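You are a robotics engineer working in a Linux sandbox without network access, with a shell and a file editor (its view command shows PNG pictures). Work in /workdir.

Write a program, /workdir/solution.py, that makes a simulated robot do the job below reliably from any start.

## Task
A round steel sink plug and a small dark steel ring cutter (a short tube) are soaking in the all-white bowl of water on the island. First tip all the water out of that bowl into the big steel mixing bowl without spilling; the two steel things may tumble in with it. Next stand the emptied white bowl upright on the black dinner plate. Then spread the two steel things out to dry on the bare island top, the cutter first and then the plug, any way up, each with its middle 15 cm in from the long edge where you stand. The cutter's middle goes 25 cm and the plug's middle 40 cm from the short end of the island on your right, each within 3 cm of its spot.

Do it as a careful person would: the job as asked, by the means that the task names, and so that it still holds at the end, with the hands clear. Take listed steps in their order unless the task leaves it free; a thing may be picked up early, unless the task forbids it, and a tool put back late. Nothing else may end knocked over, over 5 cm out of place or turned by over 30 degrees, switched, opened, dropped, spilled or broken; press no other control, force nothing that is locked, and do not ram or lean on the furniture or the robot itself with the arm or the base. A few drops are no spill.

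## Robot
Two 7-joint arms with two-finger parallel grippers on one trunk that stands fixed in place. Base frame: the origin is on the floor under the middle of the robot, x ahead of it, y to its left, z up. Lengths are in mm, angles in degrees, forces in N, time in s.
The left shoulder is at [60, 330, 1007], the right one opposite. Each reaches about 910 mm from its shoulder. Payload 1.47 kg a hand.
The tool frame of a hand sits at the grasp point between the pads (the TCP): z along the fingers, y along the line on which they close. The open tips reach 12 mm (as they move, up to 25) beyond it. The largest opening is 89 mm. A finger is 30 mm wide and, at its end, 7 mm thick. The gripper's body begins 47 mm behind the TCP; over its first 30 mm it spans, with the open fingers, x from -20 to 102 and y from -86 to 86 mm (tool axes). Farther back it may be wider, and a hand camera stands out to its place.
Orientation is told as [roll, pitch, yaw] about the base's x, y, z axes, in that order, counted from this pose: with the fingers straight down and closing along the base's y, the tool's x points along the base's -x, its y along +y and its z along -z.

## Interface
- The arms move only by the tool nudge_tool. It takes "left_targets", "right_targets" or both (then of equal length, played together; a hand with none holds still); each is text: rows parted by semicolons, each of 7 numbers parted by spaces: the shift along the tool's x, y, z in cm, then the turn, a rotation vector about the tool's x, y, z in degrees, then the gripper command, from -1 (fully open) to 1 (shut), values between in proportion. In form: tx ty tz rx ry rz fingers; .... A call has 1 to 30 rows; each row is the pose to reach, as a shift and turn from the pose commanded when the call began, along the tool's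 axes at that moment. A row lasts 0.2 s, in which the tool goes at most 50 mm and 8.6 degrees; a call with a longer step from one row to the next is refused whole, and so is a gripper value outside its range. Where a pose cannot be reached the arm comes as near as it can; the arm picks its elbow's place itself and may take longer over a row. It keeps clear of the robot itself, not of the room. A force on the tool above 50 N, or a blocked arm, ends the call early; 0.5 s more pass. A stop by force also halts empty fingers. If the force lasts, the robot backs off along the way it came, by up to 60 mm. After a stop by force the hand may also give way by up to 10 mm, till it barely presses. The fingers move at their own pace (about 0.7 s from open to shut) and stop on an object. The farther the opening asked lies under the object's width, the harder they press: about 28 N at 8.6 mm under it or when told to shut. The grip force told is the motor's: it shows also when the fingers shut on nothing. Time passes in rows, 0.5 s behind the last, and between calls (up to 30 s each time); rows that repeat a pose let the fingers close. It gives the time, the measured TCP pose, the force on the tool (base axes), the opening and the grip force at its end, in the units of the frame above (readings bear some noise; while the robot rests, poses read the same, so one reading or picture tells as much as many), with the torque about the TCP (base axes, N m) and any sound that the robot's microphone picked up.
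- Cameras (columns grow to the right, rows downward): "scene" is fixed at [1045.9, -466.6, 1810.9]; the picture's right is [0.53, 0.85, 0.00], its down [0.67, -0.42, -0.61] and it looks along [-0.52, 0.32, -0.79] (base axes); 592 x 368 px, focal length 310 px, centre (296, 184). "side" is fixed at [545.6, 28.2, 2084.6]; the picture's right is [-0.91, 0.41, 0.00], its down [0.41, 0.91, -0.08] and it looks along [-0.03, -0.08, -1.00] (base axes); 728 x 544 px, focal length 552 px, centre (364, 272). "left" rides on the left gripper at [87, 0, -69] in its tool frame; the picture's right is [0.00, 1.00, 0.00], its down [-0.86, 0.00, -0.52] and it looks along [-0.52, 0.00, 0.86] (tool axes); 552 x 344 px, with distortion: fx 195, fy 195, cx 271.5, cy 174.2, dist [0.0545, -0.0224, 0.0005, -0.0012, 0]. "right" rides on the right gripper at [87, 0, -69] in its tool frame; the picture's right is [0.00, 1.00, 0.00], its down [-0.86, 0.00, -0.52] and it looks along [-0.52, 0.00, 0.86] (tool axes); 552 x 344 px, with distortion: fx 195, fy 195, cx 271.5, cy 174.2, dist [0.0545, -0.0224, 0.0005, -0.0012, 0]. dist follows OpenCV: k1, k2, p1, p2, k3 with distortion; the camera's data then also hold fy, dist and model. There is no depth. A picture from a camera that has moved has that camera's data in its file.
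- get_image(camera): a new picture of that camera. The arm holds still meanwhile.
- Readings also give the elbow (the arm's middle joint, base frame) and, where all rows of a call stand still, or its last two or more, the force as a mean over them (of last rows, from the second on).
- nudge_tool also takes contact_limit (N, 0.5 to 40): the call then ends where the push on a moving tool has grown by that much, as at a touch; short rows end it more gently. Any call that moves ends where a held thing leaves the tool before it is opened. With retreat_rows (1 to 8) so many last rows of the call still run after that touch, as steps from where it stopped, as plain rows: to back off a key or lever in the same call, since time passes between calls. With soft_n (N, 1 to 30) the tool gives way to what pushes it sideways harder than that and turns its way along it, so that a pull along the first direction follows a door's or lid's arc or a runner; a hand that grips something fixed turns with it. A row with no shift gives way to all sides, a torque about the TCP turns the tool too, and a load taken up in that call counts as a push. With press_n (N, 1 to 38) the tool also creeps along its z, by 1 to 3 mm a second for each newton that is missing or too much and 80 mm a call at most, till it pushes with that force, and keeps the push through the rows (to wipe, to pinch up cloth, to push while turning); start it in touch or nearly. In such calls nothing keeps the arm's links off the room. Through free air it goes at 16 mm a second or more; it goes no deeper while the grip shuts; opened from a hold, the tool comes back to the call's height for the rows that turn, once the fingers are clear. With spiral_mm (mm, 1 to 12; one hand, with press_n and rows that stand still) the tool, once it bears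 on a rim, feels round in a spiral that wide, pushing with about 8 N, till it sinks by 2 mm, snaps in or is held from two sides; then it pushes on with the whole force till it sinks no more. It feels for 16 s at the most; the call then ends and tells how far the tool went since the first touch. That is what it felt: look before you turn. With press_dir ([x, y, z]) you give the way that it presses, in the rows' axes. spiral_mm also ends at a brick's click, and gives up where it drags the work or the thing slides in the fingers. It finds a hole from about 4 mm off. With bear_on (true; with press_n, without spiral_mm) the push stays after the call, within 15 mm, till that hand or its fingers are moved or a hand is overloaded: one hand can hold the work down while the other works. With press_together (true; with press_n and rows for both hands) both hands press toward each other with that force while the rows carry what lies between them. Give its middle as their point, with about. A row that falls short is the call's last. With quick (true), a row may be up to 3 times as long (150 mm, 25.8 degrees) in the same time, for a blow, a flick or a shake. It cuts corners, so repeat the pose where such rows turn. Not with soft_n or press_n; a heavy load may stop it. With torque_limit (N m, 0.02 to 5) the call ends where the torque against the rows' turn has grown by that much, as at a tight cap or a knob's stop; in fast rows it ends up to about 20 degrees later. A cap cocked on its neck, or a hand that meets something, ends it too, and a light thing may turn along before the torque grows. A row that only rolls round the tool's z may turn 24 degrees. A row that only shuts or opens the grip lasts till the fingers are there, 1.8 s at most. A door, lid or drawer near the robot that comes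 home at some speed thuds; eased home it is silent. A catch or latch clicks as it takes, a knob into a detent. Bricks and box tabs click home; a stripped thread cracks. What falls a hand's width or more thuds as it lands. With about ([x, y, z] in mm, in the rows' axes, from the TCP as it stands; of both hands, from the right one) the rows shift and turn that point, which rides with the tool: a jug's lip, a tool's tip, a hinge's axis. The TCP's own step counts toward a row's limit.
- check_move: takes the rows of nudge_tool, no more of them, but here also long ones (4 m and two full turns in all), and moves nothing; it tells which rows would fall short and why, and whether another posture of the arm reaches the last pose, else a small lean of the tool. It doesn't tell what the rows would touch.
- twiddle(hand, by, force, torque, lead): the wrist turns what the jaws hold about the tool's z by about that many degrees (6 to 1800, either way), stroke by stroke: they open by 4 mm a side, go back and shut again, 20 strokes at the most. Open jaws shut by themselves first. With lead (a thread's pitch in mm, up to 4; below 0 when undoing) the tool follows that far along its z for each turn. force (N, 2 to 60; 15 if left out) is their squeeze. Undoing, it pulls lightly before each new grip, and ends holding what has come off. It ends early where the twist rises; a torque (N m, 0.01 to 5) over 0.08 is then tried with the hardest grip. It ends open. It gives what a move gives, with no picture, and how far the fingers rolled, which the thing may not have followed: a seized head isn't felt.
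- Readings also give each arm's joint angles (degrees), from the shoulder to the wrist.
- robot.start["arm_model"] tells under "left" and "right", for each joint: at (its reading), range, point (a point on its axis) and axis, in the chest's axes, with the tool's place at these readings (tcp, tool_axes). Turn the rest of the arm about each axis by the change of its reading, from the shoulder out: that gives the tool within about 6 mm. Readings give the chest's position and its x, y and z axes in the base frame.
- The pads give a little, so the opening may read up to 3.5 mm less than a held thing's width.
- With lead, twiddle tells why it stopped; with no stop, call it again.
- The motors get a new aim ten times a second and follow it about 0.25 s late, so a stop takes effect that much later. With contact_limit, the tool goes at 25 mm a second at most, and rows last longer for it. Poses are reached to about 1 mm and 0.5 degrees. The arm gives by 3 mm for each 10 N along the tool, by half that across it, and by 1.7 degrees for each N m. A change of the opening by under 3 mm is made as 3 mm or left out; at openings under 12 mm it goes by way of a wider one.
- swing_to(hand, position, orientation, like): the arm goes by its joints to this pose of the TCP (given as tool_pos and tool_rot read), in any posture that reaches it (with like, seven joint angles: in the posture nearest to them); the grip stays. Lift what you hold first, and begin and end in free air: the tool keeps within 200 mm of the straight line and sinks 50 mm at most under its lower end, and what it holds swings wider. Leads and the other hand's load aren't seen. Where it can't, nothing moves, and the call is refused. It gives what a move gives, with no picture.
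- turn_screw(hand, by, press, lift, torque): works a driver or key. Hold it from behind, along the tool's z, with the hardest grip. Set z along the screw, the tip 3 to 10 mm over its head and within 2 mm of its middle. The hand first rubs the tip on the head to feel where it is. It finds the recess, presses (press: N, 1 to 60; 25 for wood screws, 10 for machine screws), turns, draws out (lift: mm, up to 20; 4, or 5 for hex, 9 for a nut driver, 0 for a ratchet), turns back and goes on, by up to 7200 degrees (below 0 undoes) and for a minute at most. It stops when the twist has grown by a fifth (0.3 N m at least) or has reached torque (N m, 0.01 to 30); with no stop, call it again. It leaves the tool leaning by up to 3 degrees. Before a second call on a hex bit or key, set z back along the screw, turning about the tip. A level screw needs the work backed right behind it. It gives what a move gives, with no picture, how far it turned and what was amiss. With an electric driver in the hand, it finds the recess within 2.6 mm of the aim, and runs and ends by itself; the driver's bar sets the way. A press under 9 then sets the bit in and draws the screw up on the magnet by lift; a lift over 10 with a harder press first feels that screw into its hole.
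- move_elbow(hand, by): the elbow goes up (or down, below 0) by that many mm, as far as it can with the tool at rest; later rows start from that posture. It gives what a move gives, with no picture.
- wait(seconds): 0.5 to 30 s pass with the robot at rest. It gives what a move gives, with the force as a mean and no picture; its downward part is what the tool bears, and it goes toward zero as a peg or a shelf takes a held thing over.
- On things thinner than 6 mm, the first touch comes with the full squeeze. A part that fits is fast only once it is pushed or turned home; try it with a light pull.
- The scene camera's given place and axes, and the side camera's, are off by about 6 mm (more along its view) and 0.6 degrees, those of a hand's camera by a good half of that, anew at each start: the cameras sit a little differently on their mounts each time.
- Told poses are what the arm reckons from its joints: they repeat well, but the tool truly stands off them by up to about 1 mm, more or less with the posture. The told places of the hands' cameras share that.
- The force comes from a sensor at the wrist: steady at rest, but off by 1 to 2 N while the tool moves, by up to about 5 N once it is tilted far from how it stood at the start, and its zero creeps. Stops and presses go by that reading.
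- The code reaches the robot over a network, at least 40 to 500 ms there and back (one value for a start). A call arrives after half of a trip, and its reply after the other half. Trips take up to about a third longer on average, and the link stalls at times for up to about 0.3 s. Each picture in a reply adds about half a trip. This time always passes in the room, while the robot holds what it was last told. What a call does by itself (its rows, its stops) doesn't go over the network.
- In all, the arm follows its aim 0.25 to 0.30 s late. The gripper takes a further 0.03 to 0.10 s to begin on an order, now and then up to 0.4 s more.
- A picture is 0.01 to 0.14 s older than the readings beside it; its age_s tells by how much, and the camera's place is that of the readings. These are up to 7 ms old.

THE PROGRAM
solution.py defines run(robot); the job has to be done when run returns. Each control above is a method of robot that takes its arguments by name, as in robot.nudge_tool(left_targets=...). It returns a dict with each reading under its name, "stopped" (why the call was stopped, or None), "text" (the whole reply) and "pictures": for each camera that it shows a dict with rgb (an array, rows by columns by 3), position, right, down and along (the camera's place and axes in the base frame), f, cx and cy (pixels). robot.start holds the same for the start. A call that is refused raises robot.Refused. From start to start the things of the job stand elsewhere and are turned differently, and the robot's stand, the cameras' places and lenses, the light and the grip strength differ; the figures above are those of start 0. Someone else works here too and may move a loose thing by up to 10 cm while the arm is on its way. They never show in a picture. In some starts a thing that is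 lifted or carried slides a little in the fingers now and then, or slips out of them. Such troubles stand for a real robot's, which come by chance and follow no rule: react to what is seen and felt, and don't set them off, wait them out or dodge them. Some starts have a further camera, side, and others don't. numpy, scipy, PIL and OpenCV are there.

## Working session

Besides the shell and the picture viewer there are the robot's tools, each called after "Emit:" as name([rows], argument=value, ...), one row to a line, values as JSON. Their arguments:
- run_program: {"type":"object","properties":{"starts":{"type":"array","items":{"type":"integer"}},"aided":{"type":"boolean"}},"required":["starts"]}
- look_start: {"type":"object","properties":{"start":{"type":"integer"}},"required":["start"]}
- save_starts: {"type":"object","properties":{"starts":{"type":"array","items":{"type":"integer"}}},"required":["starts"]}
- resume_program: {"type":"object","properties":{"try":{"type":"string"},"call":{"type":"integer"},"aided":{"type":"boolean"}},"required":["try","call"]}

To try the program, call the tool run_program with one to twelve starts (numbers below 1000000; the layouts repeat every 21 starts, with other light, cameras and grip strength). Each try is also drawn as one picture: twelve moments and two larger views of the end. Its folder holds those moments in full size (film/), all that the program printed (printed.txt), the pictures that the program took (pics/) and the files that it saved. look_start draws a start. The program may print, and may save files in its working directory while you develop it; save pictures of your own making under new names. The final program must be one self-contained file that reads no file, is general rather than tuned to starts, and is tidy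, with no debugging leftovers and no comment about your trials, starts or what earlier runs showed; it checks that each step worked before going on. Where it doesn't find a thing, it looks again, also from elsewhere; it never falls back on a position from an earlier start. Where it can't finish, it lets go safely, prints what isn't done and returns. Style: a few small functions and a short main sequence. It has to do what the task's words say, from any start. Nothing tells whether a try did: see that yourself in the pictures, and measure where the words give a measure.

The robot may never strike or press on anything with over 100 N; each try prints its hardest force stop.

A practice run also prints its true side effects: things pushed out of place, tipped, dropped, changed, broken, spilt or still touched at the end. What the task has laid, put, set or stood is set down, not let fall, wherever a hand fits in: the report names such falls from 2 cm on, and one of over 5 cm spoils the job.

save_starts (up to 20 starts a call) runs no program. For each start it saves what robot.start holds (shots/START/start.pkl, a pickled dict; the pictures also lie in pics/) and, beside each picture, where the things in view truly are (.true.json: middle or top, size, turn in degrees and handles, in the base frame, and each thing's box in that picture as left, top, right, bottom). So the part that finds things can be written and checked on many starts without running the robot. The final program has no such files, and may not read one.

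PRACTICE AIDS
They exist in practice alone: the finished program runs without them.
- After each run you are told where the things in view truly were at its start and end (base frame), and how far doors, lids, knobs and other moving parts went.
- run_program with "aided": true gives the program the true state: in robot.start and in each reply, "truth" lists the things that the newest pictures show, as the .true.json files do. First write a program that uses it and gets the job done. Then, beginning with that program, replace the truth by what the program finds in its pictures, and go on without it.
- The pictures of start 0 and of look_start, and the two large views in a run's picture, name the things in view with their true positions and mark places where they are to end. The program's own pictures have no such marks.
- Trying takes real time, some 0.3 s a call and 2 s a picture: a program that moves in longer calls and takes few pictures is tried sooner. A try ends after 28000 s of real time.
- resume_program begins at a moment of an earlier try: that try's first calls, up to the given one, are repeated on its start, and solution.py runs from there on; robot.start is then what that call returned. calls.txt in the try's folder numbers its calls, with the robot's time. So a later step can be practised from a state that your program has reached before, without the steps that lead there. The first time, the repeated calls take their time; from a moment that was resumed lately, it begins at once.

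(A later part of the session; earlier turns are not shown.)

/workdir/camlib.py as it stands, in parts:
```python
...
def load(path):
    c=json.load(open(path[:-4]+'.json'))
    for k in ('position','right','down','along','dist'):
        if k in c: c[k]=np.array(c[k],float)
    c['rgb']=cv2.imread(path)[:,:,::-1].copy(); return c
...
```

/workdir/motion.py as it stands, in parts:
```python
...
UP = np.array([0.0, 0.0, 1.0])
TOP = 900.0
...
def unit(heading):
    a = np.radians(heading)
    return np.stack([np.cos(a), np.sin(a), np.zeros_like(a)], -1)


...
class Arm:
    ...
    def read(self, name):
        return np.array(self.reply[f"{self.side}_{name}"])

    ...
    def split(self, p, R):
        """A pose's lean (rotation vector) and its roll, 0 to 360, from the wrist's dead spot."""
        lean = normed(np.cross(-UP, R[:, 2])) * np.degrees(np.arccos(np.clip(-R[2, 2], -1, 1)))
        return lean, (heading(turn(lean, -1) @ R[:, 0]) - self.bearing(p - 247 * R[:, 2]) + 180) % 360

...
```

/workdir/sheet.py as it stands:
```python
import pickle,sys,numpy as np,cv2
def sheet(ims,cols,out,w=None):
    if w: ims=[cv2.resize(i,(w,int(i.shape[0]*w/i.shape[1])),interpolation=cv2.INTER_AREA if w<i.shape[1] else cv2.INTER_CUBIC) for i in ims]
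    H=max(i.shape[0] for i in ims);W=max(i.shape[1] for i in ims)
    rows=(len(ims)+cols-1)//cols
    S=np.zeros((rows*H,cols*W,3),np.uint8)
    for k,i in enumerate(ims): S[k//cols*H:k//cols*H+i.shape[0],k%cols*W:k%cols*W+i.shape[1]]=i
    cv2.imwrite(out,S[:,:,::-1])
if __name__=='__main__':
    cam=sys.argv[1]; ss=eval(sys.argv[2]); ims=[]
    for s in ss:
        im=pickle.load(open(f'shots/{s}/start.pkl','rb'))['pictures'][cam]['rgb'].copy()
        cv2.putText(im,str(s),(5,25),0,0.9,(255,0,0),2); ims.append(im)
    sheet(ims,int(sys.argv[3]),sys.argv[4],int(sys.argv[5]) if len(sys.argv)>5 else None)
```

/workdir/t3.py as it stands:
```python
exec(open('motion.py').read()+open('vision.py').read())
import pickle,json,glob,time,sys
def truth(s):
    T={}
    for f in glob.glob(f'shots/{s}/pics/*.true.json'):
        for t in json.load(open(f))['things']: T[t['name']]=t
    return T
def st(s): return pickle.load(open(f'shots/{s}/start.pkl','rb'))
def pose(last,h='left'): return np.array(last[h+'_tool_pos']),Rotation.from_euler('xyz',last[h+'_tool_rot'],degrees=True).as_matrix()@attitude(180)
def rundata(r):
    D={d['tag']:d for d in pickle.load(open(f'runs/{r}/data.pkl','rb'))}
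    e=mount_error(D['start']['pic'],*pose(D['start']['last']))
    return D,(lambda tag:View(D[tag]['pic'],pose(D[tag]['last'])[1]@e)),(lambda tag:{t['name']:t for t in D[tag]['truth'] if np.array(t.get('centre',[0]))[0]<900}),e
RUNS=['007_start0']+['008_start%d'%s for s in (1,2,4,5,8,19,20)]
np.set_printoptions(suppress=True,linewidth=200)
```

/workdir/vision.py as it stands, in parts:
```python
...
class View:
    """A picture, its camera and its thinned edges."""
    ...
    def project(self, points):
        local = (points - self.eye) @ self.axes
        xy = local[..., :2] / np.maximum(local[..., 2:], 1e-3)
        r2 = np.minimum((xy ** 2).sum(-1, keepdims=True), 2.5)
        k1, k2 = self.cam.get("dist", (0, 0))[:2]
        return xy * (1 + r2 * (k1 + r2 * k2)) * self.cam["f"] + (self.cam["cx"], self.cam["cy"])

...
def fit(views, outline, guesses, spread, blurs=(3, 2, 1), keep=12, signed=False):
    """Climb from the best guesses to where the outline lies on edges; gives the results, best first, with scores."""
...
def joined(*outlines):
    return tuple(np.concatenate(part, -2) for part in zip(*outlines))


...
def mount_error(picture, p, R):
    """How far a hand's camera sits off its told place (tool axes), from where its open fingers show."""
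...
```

View /workdir/start0/pics/000_scene.png

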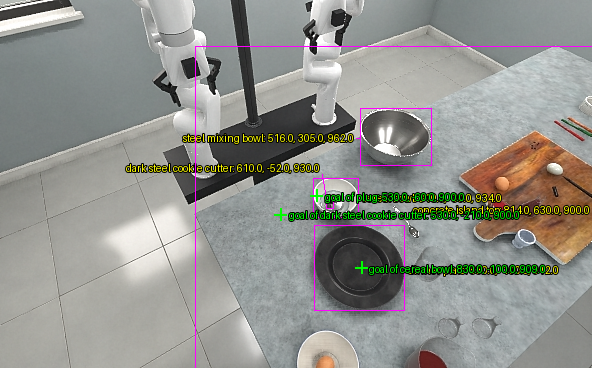

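View /workdir/start0/pics/000_side.png

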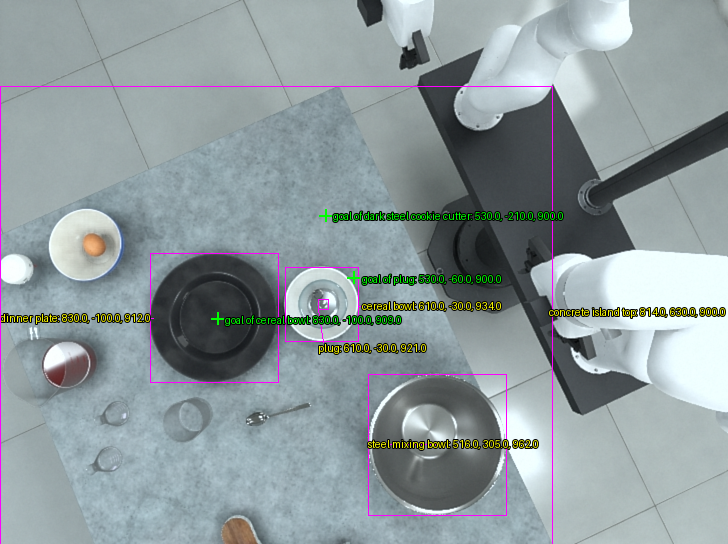

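```bash
cd /workdir && cat pics.py; ls shots/0 shots/0/pics runs runs/007_start0 runs/007_start0/*; cat shots/0/pics/*side*.true.json | head -80; cat runs/007_start0/log.txt
```

```text
import sys,glob,cv2,numpy as np
from sheet import sheet
# usage: pics.py out cols width files...
out,cols,w=sys.argv[1],int(sys.argv[2]),int(sys.argv[3])
ims=[]
for f in sys.argv[4:]:
    im=cv2.imread(f)[:,:,::-1].copy(); cv2.putText(im,f.split('/')[1][:14]+' '+f.split('/')[-1][:-4] if '/' in f else f,(3,14),0,0.5,(255,0,0),1); ims.append(im)
sheet(ims,cols,out,w)
runs/007_start0/calls.txt
runs/007_start0/data.pkl
runs/007_start0/film.png
runs/007_start0/log.txt
runs/007_start0/printed.txt
runs/007_start0/solution.py

runs:
003_start11
004_start13
005_start13
006_start0
006_start1
006_start12
006_start15
006_start2
006_start3
006_start5
006_start7
007_start0
008_start1
008_start12
008_start19
008_start2
008_start20
008_start4
008_start5
008_start8

runs/007_start0:
calls.txt
data.pkl
film
film.png
log.txt
pics
printed.txt
solution.py

runs/007_start0/film:
00_0s.png
01_6s.png
02_18s.png
03_25s.png
04_41s.png
05_47s.png
06_59s.png
07_65s.png
08_80s.png
09_86s.png
10_100s.png
11_100s.png

runs/007_start0/pics:
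000_left.json
000_left.png
000_right.json
000_right.png
000_scene.json
000_scene.png
000_side.json
000_side.png
004_left.json
004_left.png
008_left.json
008_left.png
020_left.json
020_left.png
041_left.json
041_left.png
046_left.json
046_left.png
052_left.json
052_left.png
058_left.json
058_left.png
060_left.json
060_left.png
062_left.json
062_left.png
065_left.json
065_left.png

shots/0:
pics
start.pkl

shots/0/pics:
000_left.json
000_left.png
000_left.true.json
000_right.json
000_right.png
000_right.true.json
000_scene.json
000_scene.png
000_scene.true.json
000_side.json
000_side.png
000_side.true.json
{"time_s": 0.0, "things": [{"name": "cereal bowl", "centre": [610.0, -30.0, 934.0], "size": [150.0, 148.0, 68.0], "yaw": -90.0, "tilt": 0, "foot_top_z": [900.0, 968.0], "box": [285, 267, 358, 341]}, {"name": "steel mixing bowl", "centre": [516.0, 305.0, 962.0], "size": [260.0, 256.0, 125.0], "yaw": -73.0, "tilt": 0, "foot_top_z": [900.0, 1025.0], "box": [368, 374, 506, 515]}, {"name": "dinner plate", "centre": [830.0, -100.0, 912.0], "size": [270.0, 266.0, 25.0], "yaw": -90.0, "tilt": 0, "foot_top_z": [900.0, 925.0], "box": [150, 253, 278, 382]}, {"name": "dark steel cookie cutter", "centre": [610.0, -52.0, 930.0], "size": [20.0, 20.0, 30.0], "yaw": -90.0, "tilt": 0, "foot_top_z": [915.0, 945.0]}, {"name": "concrete island top", "top": [814.0, 630.0, 900.0], "size": [2140.0, 828.0], "yaw": -90.0, "box": [0, 86, 552, 544]}, {"name": "plug", "centre": [610.0, -30.0, 921.0], "size": [68.0, 68.0, 27.0], "yaw": -90.0, "tilt": 0, "foot_top_z": [908.0, 935.0], "handles": [[610.0, -30.0, 930.0]], "box": [318, 299, 328, 309]}]}park 6.0 err [-0.2 -0.3  0.6] 0.2 F [-0.1, 0.2, 0.0] T [-0.03, -0.03, -0.01] gap 88.8 0.2 q [-171, -57, 28, 77, 47, 147, 175] 
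moved [  0.   0. -13.]
shut 19.8 err [-0.5  0.1 -0.5] 0.3 F [-0.2, 0.5, -0.4] T [0.09, 0.03, 0.08] gap 13.7 28.2 q [28, 10, 5, 116, -1, 31, -89] 
lift 22.4 err [0.  0.6 0.1] 0.4 F [0.2, 0.1, -4.9] T [0.15, 0.24, -0.01] gap 13.7 28.0 q [28, 8, 5, 113, -1, 36, -90] 
over 34.4 err [ 0.4 -0.   0. ] 0.0 F [0.0, 0.0, -4.4] T [-0.3, 0.02, -0.01] gap 13.7 27.5 q [25, 3, 0, 94, -21, 92, 23] 
moved [0. 0. 0.]
t 45 [0.0, 0.2, -4.3] 13.7 [(965.0, 114), (984.0, 45)]
t 70 [-0.4, 0.0, -3.9] 13.7 [(963.0, 114), (999.0, 70)]
t 76 [-0.4, -0.2, -4.0] 13.7 [(965.0, 120), (1004.0, 76)]
t 82 [-0.5, 0.1, -3.6] 13.7 [(969.0, 125), (1010.0, 82)]
t 88 [-0.6, 0.0, -3.9] 13.7 [(970.0, 128), (1015.0, 88)]
t 92 [-0.8, -0.1, -3.8] 13.7 [(914.0, 90), (1018.0, 93)]
t 96 [-0.9, -0.1, -3.5] 13.7 [(914.0, 90), (994.0, 152)]
t 100 [-1.0, -0.3, -3.2] 13.7 [(914.0, 90), (917.0, 0)]
t 104 [-1.0, 0.0, -3.3] 13.7 [(914.0, 90), (917.0, 0)]
t 108 [-1.0, -0.3, -3.2] 13.7 [(914.0, 90), (917.0, 0)]
t 112 [-1.4, -0.3, -3.3] 13.7 [(914.0, 90), (917.0, 0)]
end 56.6 err [ 0.2 -0.6  0.2] 0.3 F [-1.4, -0.3, -3.3] T [0.16, -0.06, 0.18] gap 13.7 27.8 q [-3, 20, -29, 106, 76, 122, -40] 
back 65.0 err [ 0.2 -0.7  0.3] 0.4 F [0.0, -0.4, -3.6] T [-0.16, 0.01, -0.01] gap 13.7 28.0 q [26, 3, -1, 94, -21, 91, 23] 
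near 74.6 err [-0.8  0.  -0.7] 0.3 F [0.2, -0.3, -3.8] T [0.14, 0.2, 0.01] gap 13.7 27.8 q [21, 29, 12, 72, -7, 56, -86] 
above 77.3 err [0. 0. 0.] 0.0 F [0.0, -0.3, -3.9] T [0.15, 0.17, 0.02] gap 13.7 28.0 q [28, 70, 10, 14, -10, 74, -88] {'left hand out of reach, approached as far as the arm can': 'row 5 (row 5: the arm is stretched; short by 5.0 mm and 0.0 degrees)', 'the left forearm leant on something, up to 6 N': ''}
down 80.4 err [0. 0. 0.] 0.0 F [-0.1, -0.9, -2.7] T [0.12, 0.07, 0.05] gap 13.7 28.1 q [27, 69, 10, 20, -10, 68, -88] {'stopped in row 12 (left hand)': "the force on the tool changed by as much as was asked; the commanded pose now lies on the row's line, as far along as the tool got"}
look 95.1 err [-0.2 -0.7  0.4] 0.3 F [0.0, -0.5, -0.4] T [0.06, -0.03, 0.03] gap 88.8 0.0 q [0, -31, 3, 145, 3, 41, -2] 
look 97.0 err [ 0.2 -0.   0. ] 0.2 F [0.1, -0.4, -0.7] T [0.05, -0.05, 0.02] gap 88.8 0.1 q [-2, -26, -2, 141, 3, 40, -9] 
look 99.5 err [-0.1 -0.7 -0.1] 0.4 F [0.2, -0.3, -0.8] T [0.05, -0.03, 0.02] gap 88.8 0.0 q [1, -26, 9, 141, 2, 40, 5] 
```

```bash
cd /workdir && cat > t8.py <<'EOF'
exec(open('t3.py').read())
def back(v,px,z=900):
    # undistort numerically
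    xy=(np.array(px,float)-(v.cam['cx'],v.cam['cy']))/v.cam['f']; k1,k2=v.cam.get('dist',(0,0))[:2]; u=xy.copy()
    for _ in range(10):
        r2=(u**2).sum(); u=xy/(1+r2*(k1+r2*k2))
    d=v.axes@np.append(u,1); return v.eye+d*(z-v.eye[2])/d[2]
if __name__=='__main__':
    d=st(0); print(back(View(d['pictures']['side']),(339,87)))
    ims=[]
    for r in RUNS[:6]:
        D,V,T,e=rundata(r); s=int(r.split('start')[1]); I=truth(s)['concrete island top']
        E=unit(I['yaw']);N=unit(I['yaw']+90)
        v=V('corner'); im=cv2.resize(D['corner']['pic']['rgb'],None,fx=2,fy=2)
        for off,col in((0,(255,0,0)),(20,(0,255,0))):
            c=np.array(I['top'])+E*(1070+off)-N*(414+off)
            for t in np.arange(0,600,15):
                for p in (c-E*t,c+N*t):
                    cv2.circle(im,tuple((v.project(p)*2+.5).astype(int).tolist()),1,col,-1)
        ims.append(im)
    from sheet import sheet
    sheet(ims,2,'v/a.png',900)
EOF
python3 t8.py; cat sheet.py
```

```text
[ 384.61073777 -459.3346249   900.        ]
import pickle,sys,numpy as np,cv2
def sheet(ims,cols,out,w=None):
    if w: ims=[cv2.resize(i,(w,int(i.shape[0]*w/i.shape[1])),interpolation=cv2.INTER_AREA if w<i.shape[1] else cv2.INTER_CUBIC) for i in ims]
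    H=max(i.shape[0] for i in ims);W=max(i.shape[1] for i in ims)
    rows=(len(ims)+cols-1)//cols
    S=np.zeros((rows*H,cols*W,3),np.uint8)
    for k,i in enumerate(ims): S[k//cols*H:k//cols*H+i.shape[0],k%cols*W:k%cols*W+i.shape[1]]=i
    cv2.imwrite(out,S[:,:,::-1])
if __name__=='__main__':
    cam=sys.argv[1]; ss=eval(sys.argv[2]); ims=[]
    for s in ss:
        im=pickle.load(open(f'shots/{s}/start.pkl','rb'))['pictures'][cam]['rgb'].copy()
        cv2.putText(im,str(s),(5,25),0,0.9,(255,0,0),2); ims.append(im)
    sheet(ims,int(sys.argv[3]),sys.argv[4],int(sys.argv[5]) if len(sys.argv)>5 else None)Traceback (most recent call last):
  File "/workdir/t8.py", line 14, in <module>
    v=V('corner'); im=cv2.resize(D['corner']['pic']['rgb'],None,fx=2,fy=2)
  File "<string>", line 13, in <lambda>
KeyError: 'corner'
```

View /workdir/v/a.png

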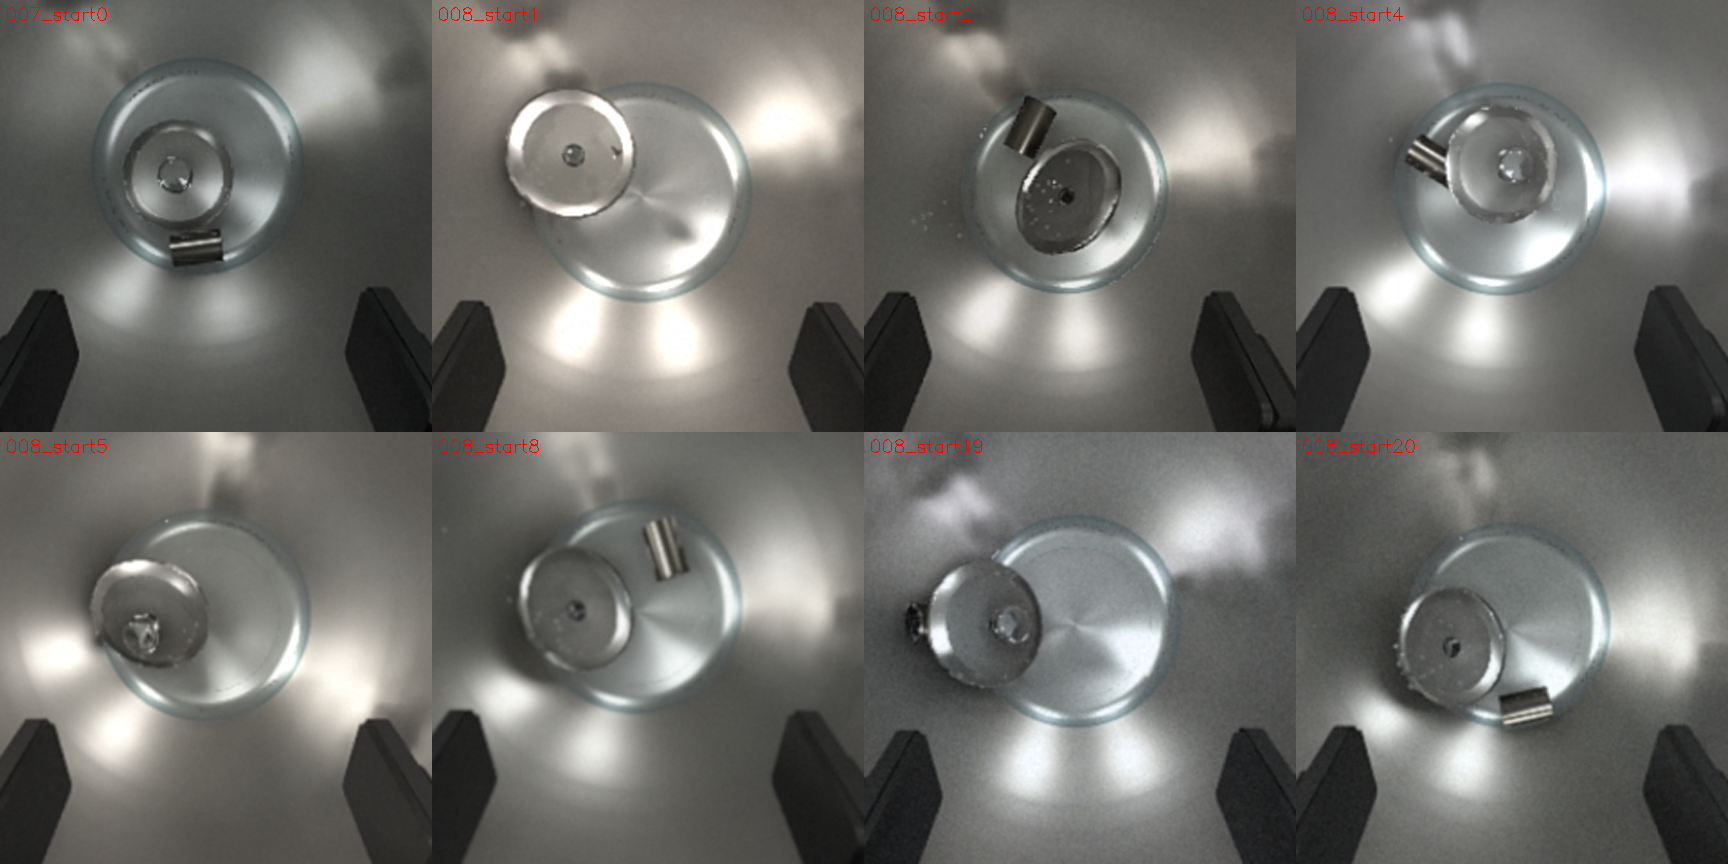

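```bash
cd /workdir && sed -i 's/RUNS\[:6\]/RUNS[1:7]/' t8.py && python3 t8.py
```

```text
[ 384.61073777 -459.3346249   900.        ]
```

View /workdir/v/a.png

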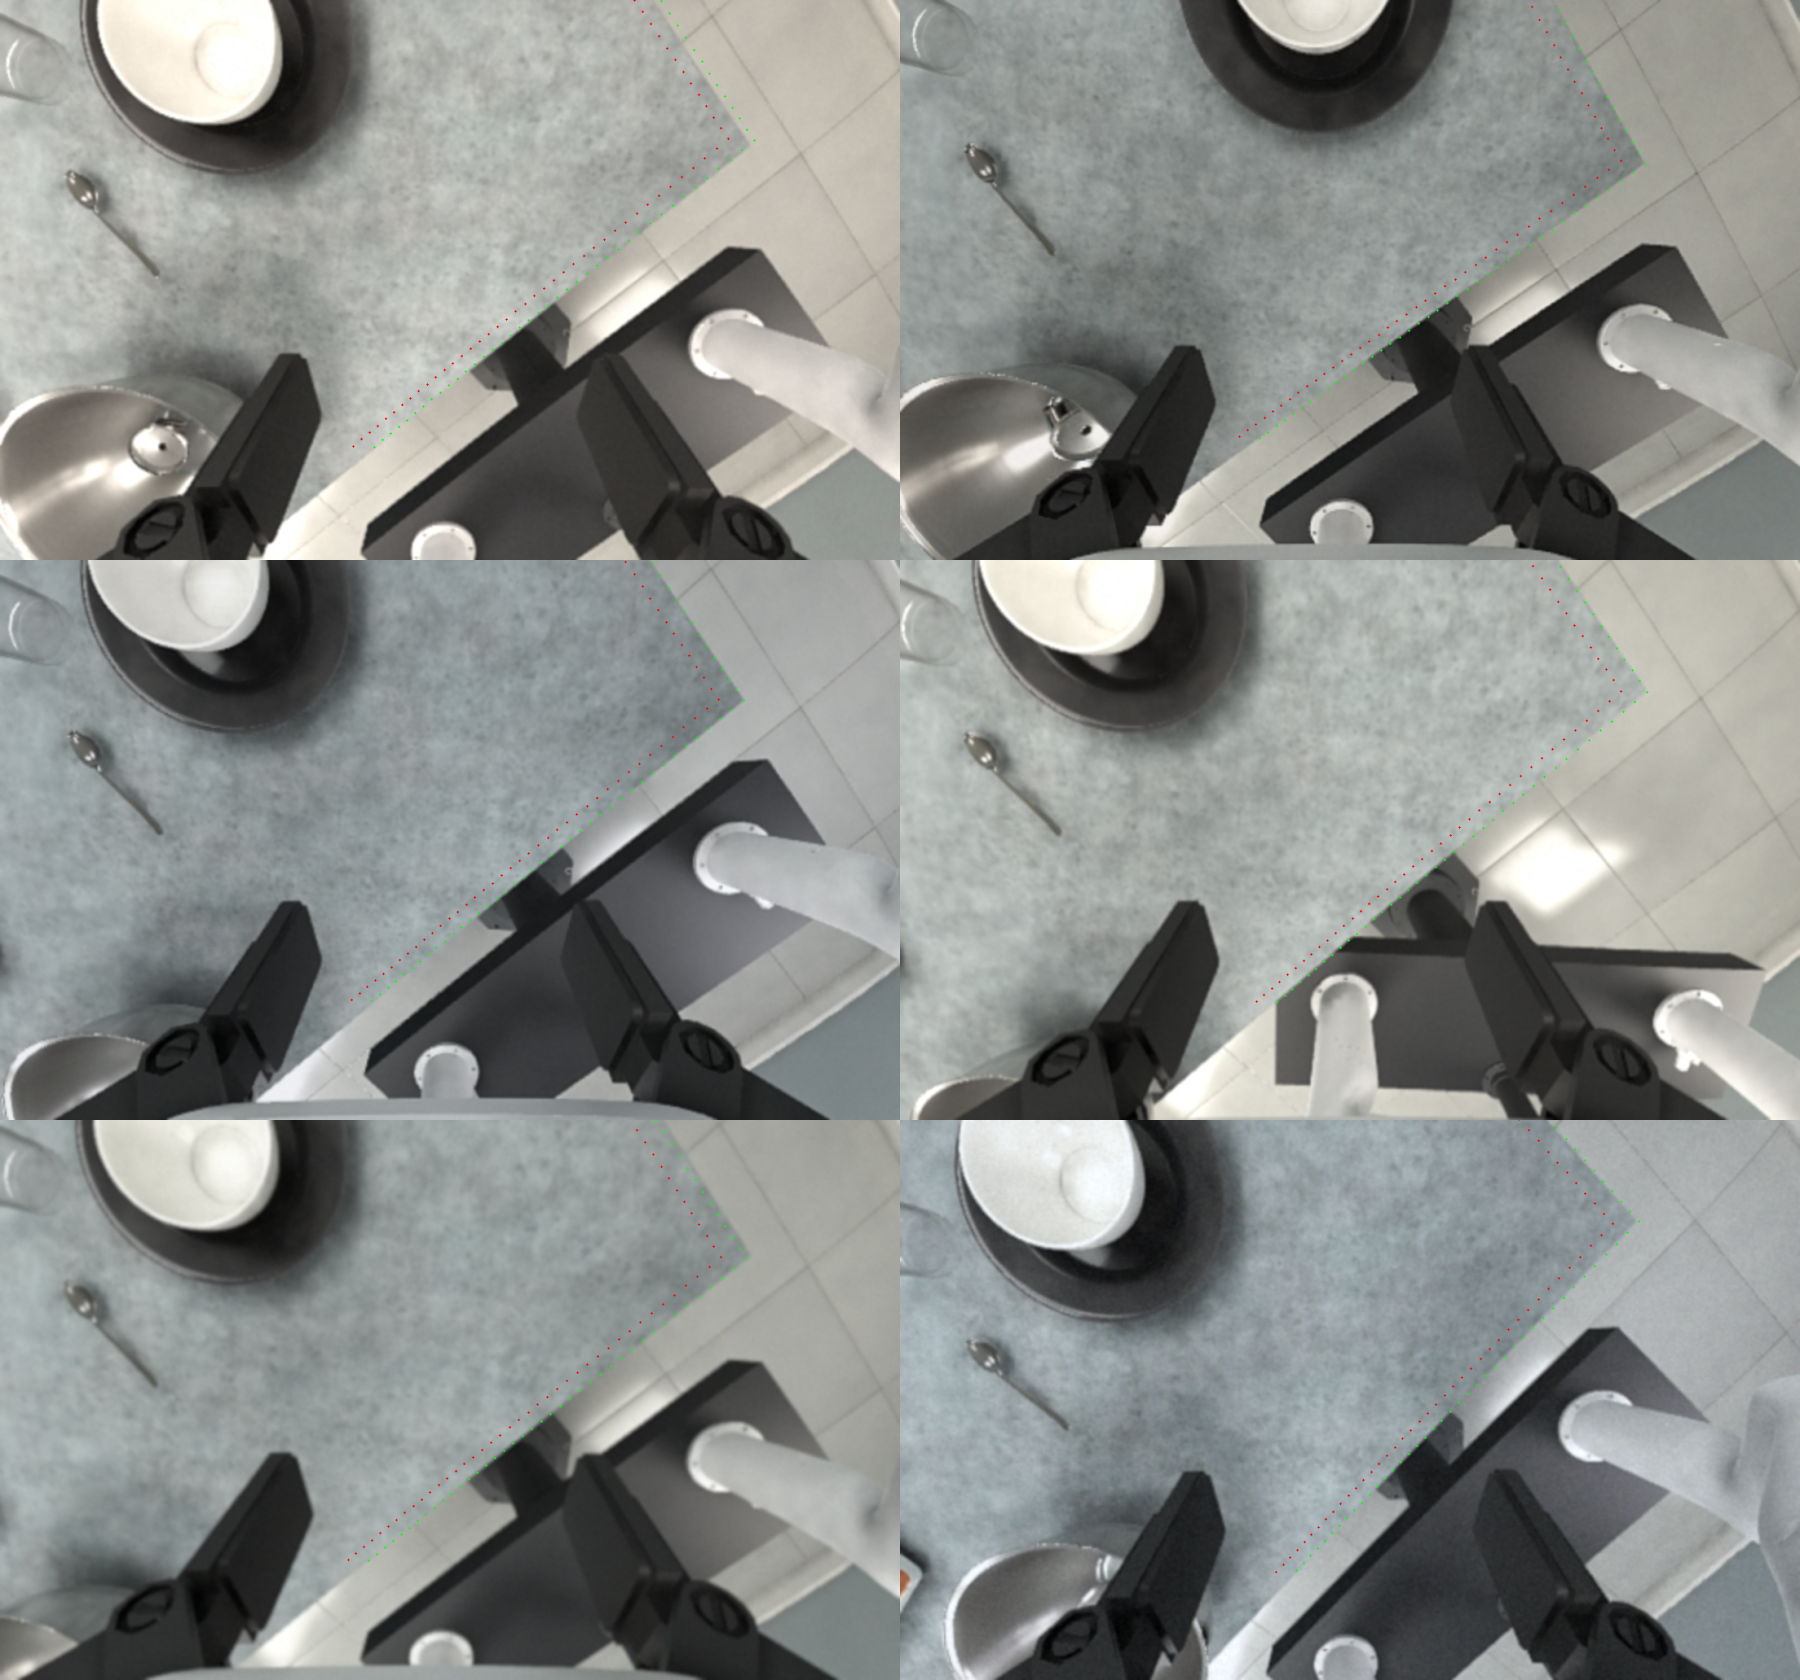

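```bash
cd /workdir && cat > t9.py <<'EOF'
exec(open('t3.py').read())
def edge(start,way,spans):
    points=start[:,None]+way[:,None]*spans[:,None]
    return points,np.broadcast_to(way[:,None],points.shape)
def near_edge(g,eye):
    return edge(unit(g[:,0])*g[:,1:]+TOP*UP,unit(g[:,0]+90),np.arange(-400,700,20.))
def corner_outline(g,eye):
    c=np.column_stack([g[:,:2],np.full(len(g),TOP)])
    return joined(edge(c,unit(g[:,2]+90),np.arange(10,800,20.)),edge(c,unit(g[:,2]),np.arange(10,700,15.)))
def find_corner(V):
    G=np.stack(np.meshgrid(np.arange(-60,61,1.),np.arange(100,600,5.)),-1).reshape(-1,2)
    r,q=fit(V,near_edge,G,(0.5,4))
    a,d=r[0]
    G=np.array([[*(unit(a)*d+unit(a-90)*t)[:2],a] for t in np.arange(0,1000,4.)])
    r,q2=fit(V,corner_outline,G,(3,3,0.4))
    return r[0],q[0],q2[0]
def true_corner(s):
    I=truth(s)['concrete island top']; return (np.array(I['top'])+unit(I['yaw'])*1090-unit(I['yaw']+90)*434)[:2],I['yaw']+90
if __name__=='__main__':
  for s in range(int(sys.argv[1]),int(sys.argv[2])):
    d=st(s); t0=time.time()
    V=[View(d['pictures'][h],pose(d,h)[1]@mount_error(d['pictures'][h],*pose(d,h))) for h in('left','right')]+[View(d['pictures']['scene'])]
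    r,q,q2=find_corner(V); c,a=true_corner(s)
    print(s,(r[:2]-c).round(),round(r[2]-a,1),round(q,2),round(q2,2),c.round(),a,round(time.time()-t0,1))
EOF
python3 t9.py 0 40
```

```text
0 [-10.  -2.] 0.2 0.58 0.59 [ 380. -460.] 0.0 1.0
1 [-0.  1.] -0.0 0.6 0.53 [ 380. -410.] 0.0 0.9
2 [-0. -1.] 0.3 0.48 0.43 [ 380. -360.] 0.0 0.9
3 [-8. -3.] -0.0 0.48 0.47 [ 330. -460.] 0.0 0.9
4 [-2.  0.] -0.2 0.59 0.61 [ 330. -360.] 0.0 0.9
5 [ 156. -164.] -0.1 0.42 0.35 [594.  14.] 45.0 0.9
6 [  1. 222.] -0.1 0.68 0.42 [ 330. -360.] 0.0 0.9
7 [-13.  -0.] 0.1 0.5 0.45 [ 330. -360.] 0.0 0.9
8 [-14. -78.] 0.0 0.62 0.51 [ 380. -410.] 0.0 0.9
9 [-13.   3.] -0.3 0.63 0.54 [ 330. -360.] 0.0 0.9
10 [ -28. -175.] -0.4 0.41 0.36 [ 380. -360.] 0.0 0.9
11 [  -1. -133.] -0.2 0.72 0.53 [ 330. -460.] 0.0 0.9
12 [323.  -4.] -0.4 0.24 0.23 [ 180. -610.] 0.0 0.9
13 [  -3. -119.] -0.1 0.56 0.53 [ 330. -460.] 0.0 0.9
14 [  -4. -153.] -0.1 0.64 0.55 [ 380. -410.] 0.0 0.9
15 [-18.  21.] -0.4 0.53 0.41 [ 380. -410.] 0.0 0.9
16 [   0. -129.] 0.1 0.48 0.44 [ 380. -360.] 0.0 0.9
17 [-3. -1.] -0.2 0.63 0.63 [ 330. -460.] 0.0 0.9
18 [-7. -2.] -0.5 0.42 0.41 [ 330. -360.] 0.0 0.9
19 [-7.  3.] 0.1 0.58 0.53 [ 330. -460.] 0.0 0.9
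20 [-4. -3.] 0.2 0.49 0.4 [ 330. -410.] 0.0 0.9
21 [-3. -1.] -0.0 0.56 0.41 [ 380. -460.] 0.0 0.9
22 [-1. -6.] -0.2 0.59 0.48 [ 380. -410.] 0.0 0.9
23 [-2. -1.] 0.0 0.52 0.54 [ 380. -360.] 0.0 0.9
24 [ -0. -21.] 0.3 0.44 0.32 [ 330. -460.] 0.0 0.9
25 [-10.  -1.] -0.5 0.36 0.39 [ 330. -360.] 0.0 0.9
26 [ 103. -109.] -0.2 0.35 0.35 [594.  14.] 45.0 0.9
27 [-9. -0.] -0.1 0.56 0.48 [ 330. -360.] 0.0 0.9
28 [-6. -0.] -0.7 0.57 0.48 [ 330. -360.] 0.0 0.9
29 [-11. -80.] 0.0 0.51 0.48 [ 380. -410.] 0.0 0.9
30 [-2.  2.] -0.3 0.59 0.46 [ 330. -360.] 0.0 0.9
31 [-3. -2.] -0.5 0.42 0.42 [ 380. -360.] 0.0 0.9
32 [-1. -2.] 0.1 0.7 0.54 [ 330. -460.] 0.0 0.9
33 [312. 514.] -6.7 0.17 0.15 [ 180. -610.] 0.0 0.9
34 [  -1. -107.] -0.2 0.5 0.43 [ 330. -460.] 0.0 0.9
35 [-10.   6.] 0.3 0.51 0.42 [ 380. -410.] 0.0 0.9
36 [ -14. -123.] -0.2 0.64 0.39 [ 380. -410.] 0.0 0.9
37 [  -3. -120.] -0.0 0.39 0.46 [ 380. -360.] 0.0 0.9
38 [ 0. -0.] 0.1 0.59 0.49 [ 330. -460.] 0.0 0.9
39 [-6. -0.] -0.3 0.45 0.37 [ 330. -360.] 0.0 0.9
```

```bash
cd /workdir && python3 - <<'EOF'
exec(open('t9.py').read().split("if __name__")[0])
from sheet import sheet
ims=[]
for s in (5,6,11,12):
    d=st(s)
    for h in('left','right','scene'):
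        v=View(d['pictures'][h]); im=cv2.resize(d['pictures'][h]['rgb'],None,fx=2,fy=2)
        c,a=true_corner(s)
        for p in corner_outline(np.array([[*c,a]]),0)[0][0][::3]:
            cv2.circle(im,tuple((v.project(p)*2+.5).astype(int).tolist()),2,(255,0,0),-1)
        ims.append(im)
sheet(ims,3,'v/a.png',620)
EOF
```

```text
(no output)
```

View /workdir/v/a.png

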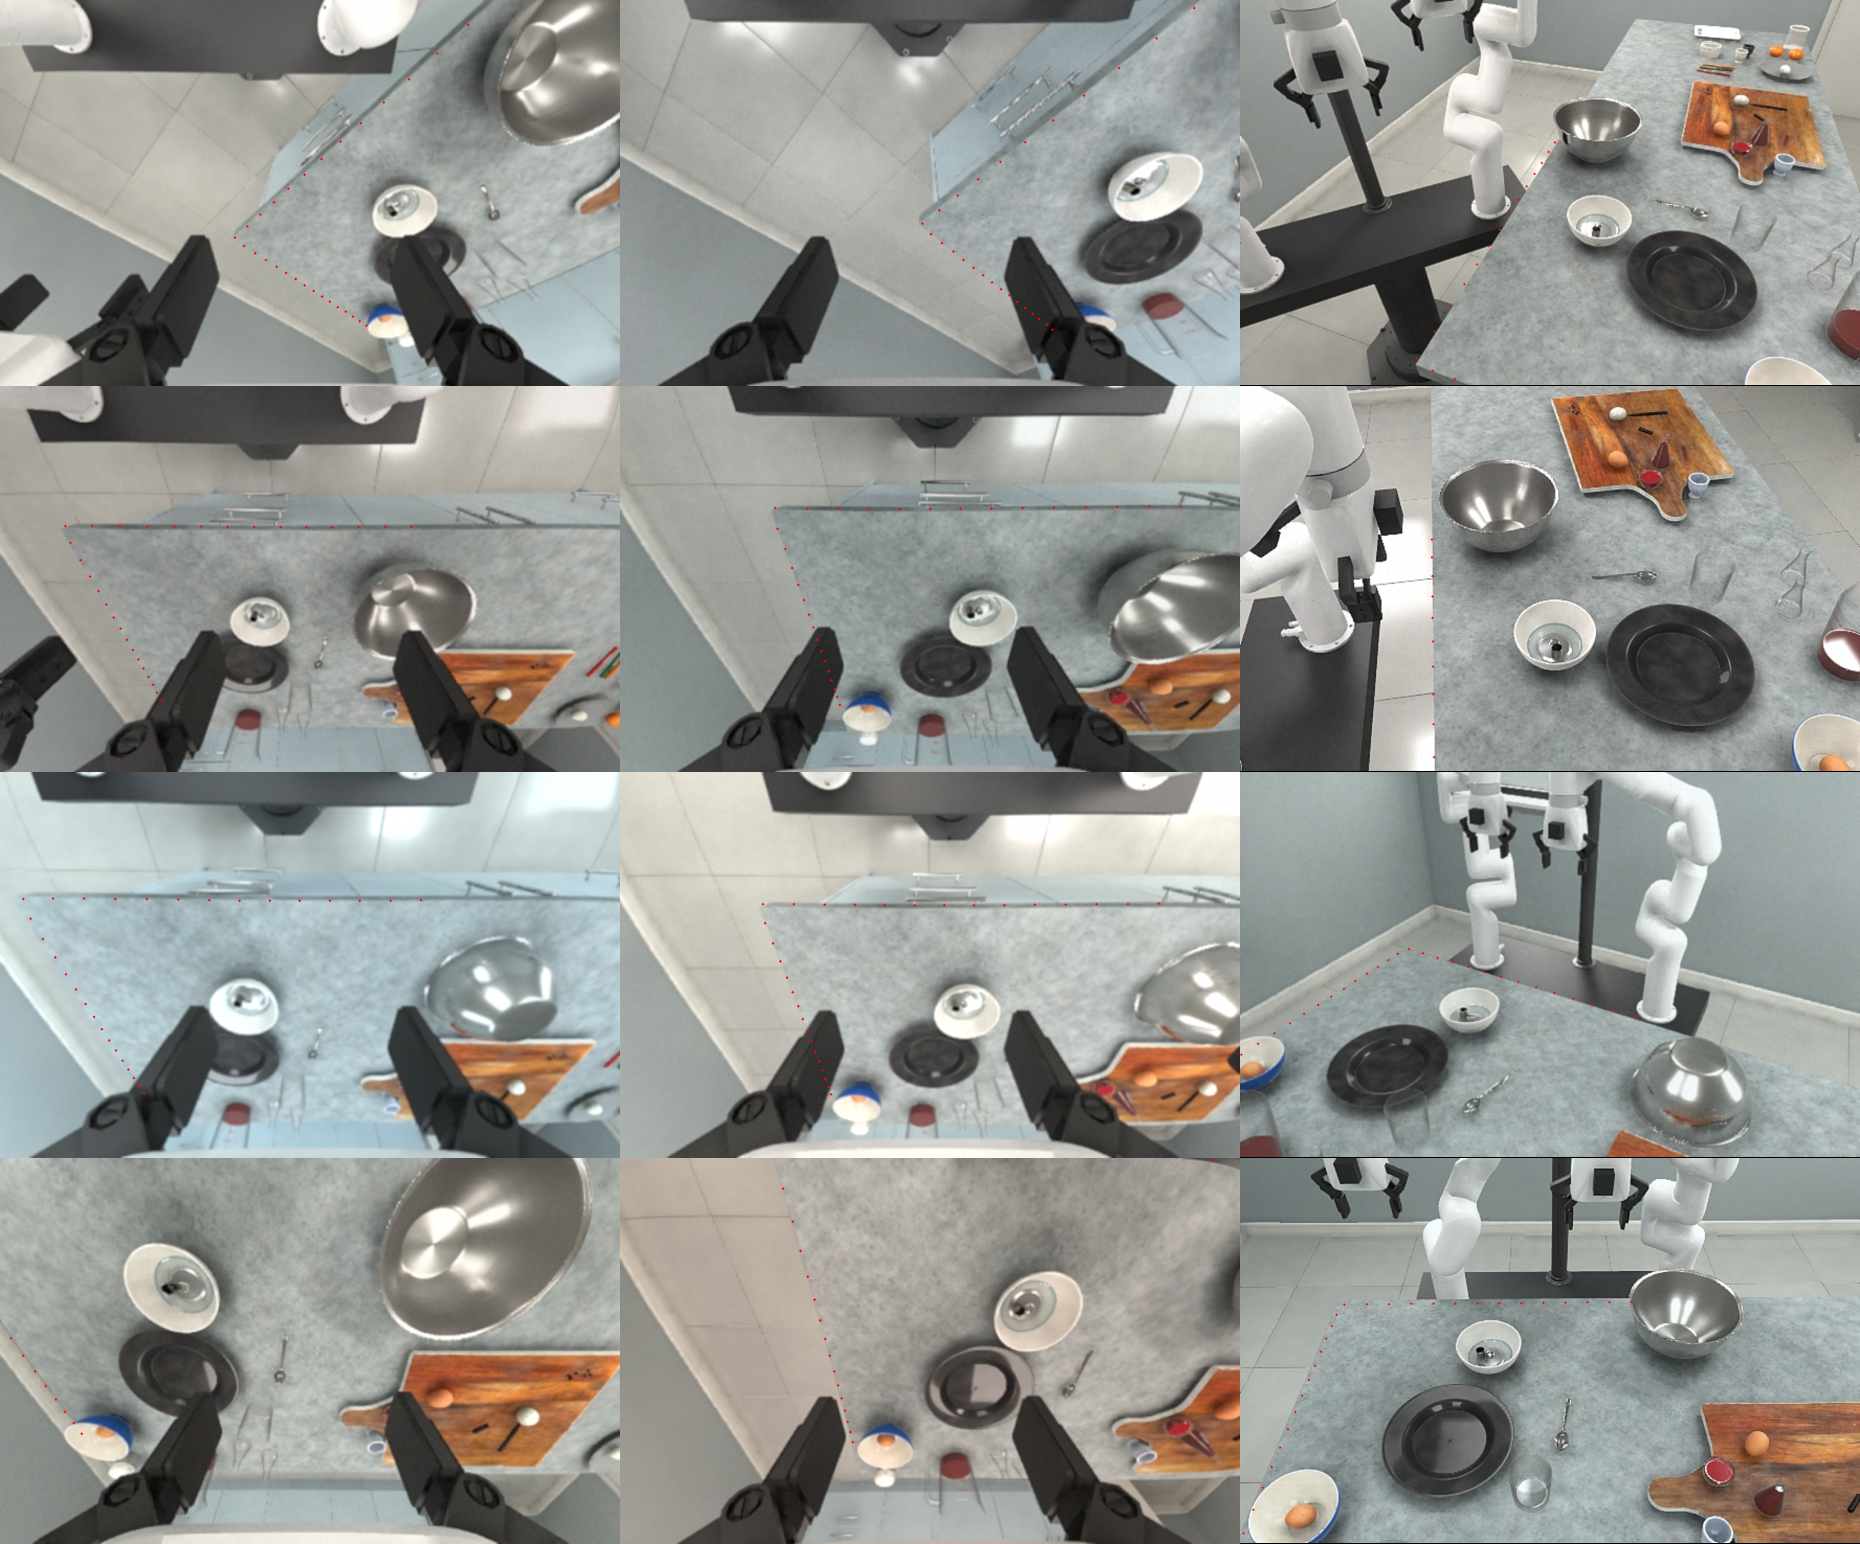

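```bash
cd /workdir && for r in runs/008_*; do echo $r; grep -E "^moved|^t (70|76|82|88|92|96|100) " $r/log.txt | sed -e 's/\[[-0-9., ]*\] 1[0-9.]* //' | tr '\n' ' '; echo; done; ls runs/005_start13/pics | tr '\n' ' '
```

```text
runs/008_start1
moved [  0.   0. -13.] moved [0. 0. 0.] t 70 [(962.0, 112), (999.0, 70)] t 76 [(964.0, 117), (1004.0, 76)] t 82 [(968.0, 123), (1010.0, 82)] t 88 [(965.0, 115), (1015.0, 88)] t 92 [(914.0, 90), (1019.0, 92)] t 96 [(914.0, 90), (1022.0, 98)] t 100 [(921.0, 54), (921.0, 139)] 
runs/008_start12
moved [  0.   0. -13.] moved [0. 0. 0.] t 70 [(963.0, 112), (999.0, 71)] t 76 [(964.0, 118), (1003.0, 77)] t 82 [(969.0, 124), (1010.0, 82)] t 88 [(922.0, 146), (973.0, 170)] t 92 [(914.0, 90), (917.0, 180)] t 96 [(914.0, 90), (917.0, 180)] t 100 [(914.0, 90), (917.0, 180)] 
runs/008_start19
moved [  0.   0. -13.] moved [0. 0. 0.] t 70 [(958.0, 92), (996.0, 68)] t 76 [(958.0, 98), (1001.0, 74)] t 82 [(960.0, 104), (1006.0, 81)] t 88 [(959.0, 105), (1009.0, 86)] t 92 [(958.0, 106), (1013.0, 90)] t 96 [(958.0, 110), (1001.0, 133)] t 100 [(934.0, 44), (936.0, 43)] 
runs/008_start2
moved [  0.   0. -13.] moved [0. 0. 0.] t 70 [(963.0, 114), (999.0, 70)] t 76 [(964.0, 120), (1004.0, 77)] t 82 [(968.0, 126), (1010.0, 83)] t 88 [(970.0, 128), (1015.0, 89)] t 92 [(972.0, 130), (1018.0, 93)] t 96 [(957.0, 115), (984.0, 142)] t 100 [(914.0, 90), (921.0, 138)] 
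runs/008_start20
moved [  0.   0. -13.] moved [-19.  44.   0.] t 70 [(959.0, 98), (997.0, 69)] t 76 [(959.0, 102), (1002.0, 75)] t 82 [(962.0, 106), (1008.0, 81)] t 88 [(919.0, 115), (1013.0, 87)] t 92 [(914.0, 90), (1016.0, 91)] t 96 [(914.0, 90), (1019.0, 96)] t 100 [(914.0, 90), (935.0, 111)] 
runs/008_start4
moved [  0.   0. -13.] moved [-21.  40.   0.] t 70 [(963.0, 115), (997.0, 69)] t 76 [(964.0, 120), (1002.0, 75)] t 82 [(966.0, 122), (1008.0, 81)] t 88 [(969.0, 127), (1013.0, 87)] t 92 [(971.0, 130), (1017.0, 91)] t 96 [(972.0, 129), (1020.0, 96)] t 100 [(914.0, 92), (929.0, 20)] 
runs/008_start5
moved [  0.   0. -13.] moved [-76.  18.   0.] t 70 [(963.0, 113), (999.0, 70)] t 76 [(965.0, 119), (1003.0, 76)] t 82 [(969.0, 125), (1010.0, 82)] t 88 [(922.0, 175), (1015.0, 89)] t 92 [(914.0, 90), (1018.0, 93)] t 96 [(914.0, 90), (979.0, 170)] t 100 [(914.0, 90), (932.0, 29)] 
runs/008_start8
moved [  0.   0. -13.] moved [-8. 22.  0.] t 70 [(960.0, 113), (996.0, 69)] t 76 [(961.0, 118), (999.0, 75)] t 82 [(966.0, 124), (1006.0, 81)] t 88 [(956.0, 105), (1012.0, 87)] t 92 [(914.0, 90), (1015.0, 91)] t 96 [(914.0, 90), (1018.0, 97)] t 100 [(914.0, 90), (935.0, 104)] 
000_left.json 000_left.png 000_right.json 000_right.png 000_scene.json 000_scene.png 000_side.json 000_side.png 002_left.json 002_left.png 006_left.json 006_left.png 012_left.json 012_left.png 014_left.json 014_left.png 017_left.json 017_left.png 019_left.json 019_left.png 022_left.json 022_left.png 024_left.json 024_left.png 027_left.json 027_left.png 029_left.json 029_left.png 030_scene.json 030_scene.png 031_side.json 031_side.png 037_left.json 037_left.png 041_left.json 041_left.png 049_left.json 049_left.png 051_left.json 051_left.png 
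```

```bash
cd /workdir && python3 - <<'EOF'
exec(open('t3.py').read())
from sheet import sheet
ims=[]
for r in RUNS[1:4]+RUNS[4:5]:
    D={d['tag']:d for d in pickle.load(open(f'runs/{r}/data.pkl','rb'))}
    for t in('park','pre','over','near'):
        ims.append(D[t]['pic']['rgb'])
sheet(ims,4,'v/a.png',480)
EOF
```

```text
(no output)
```

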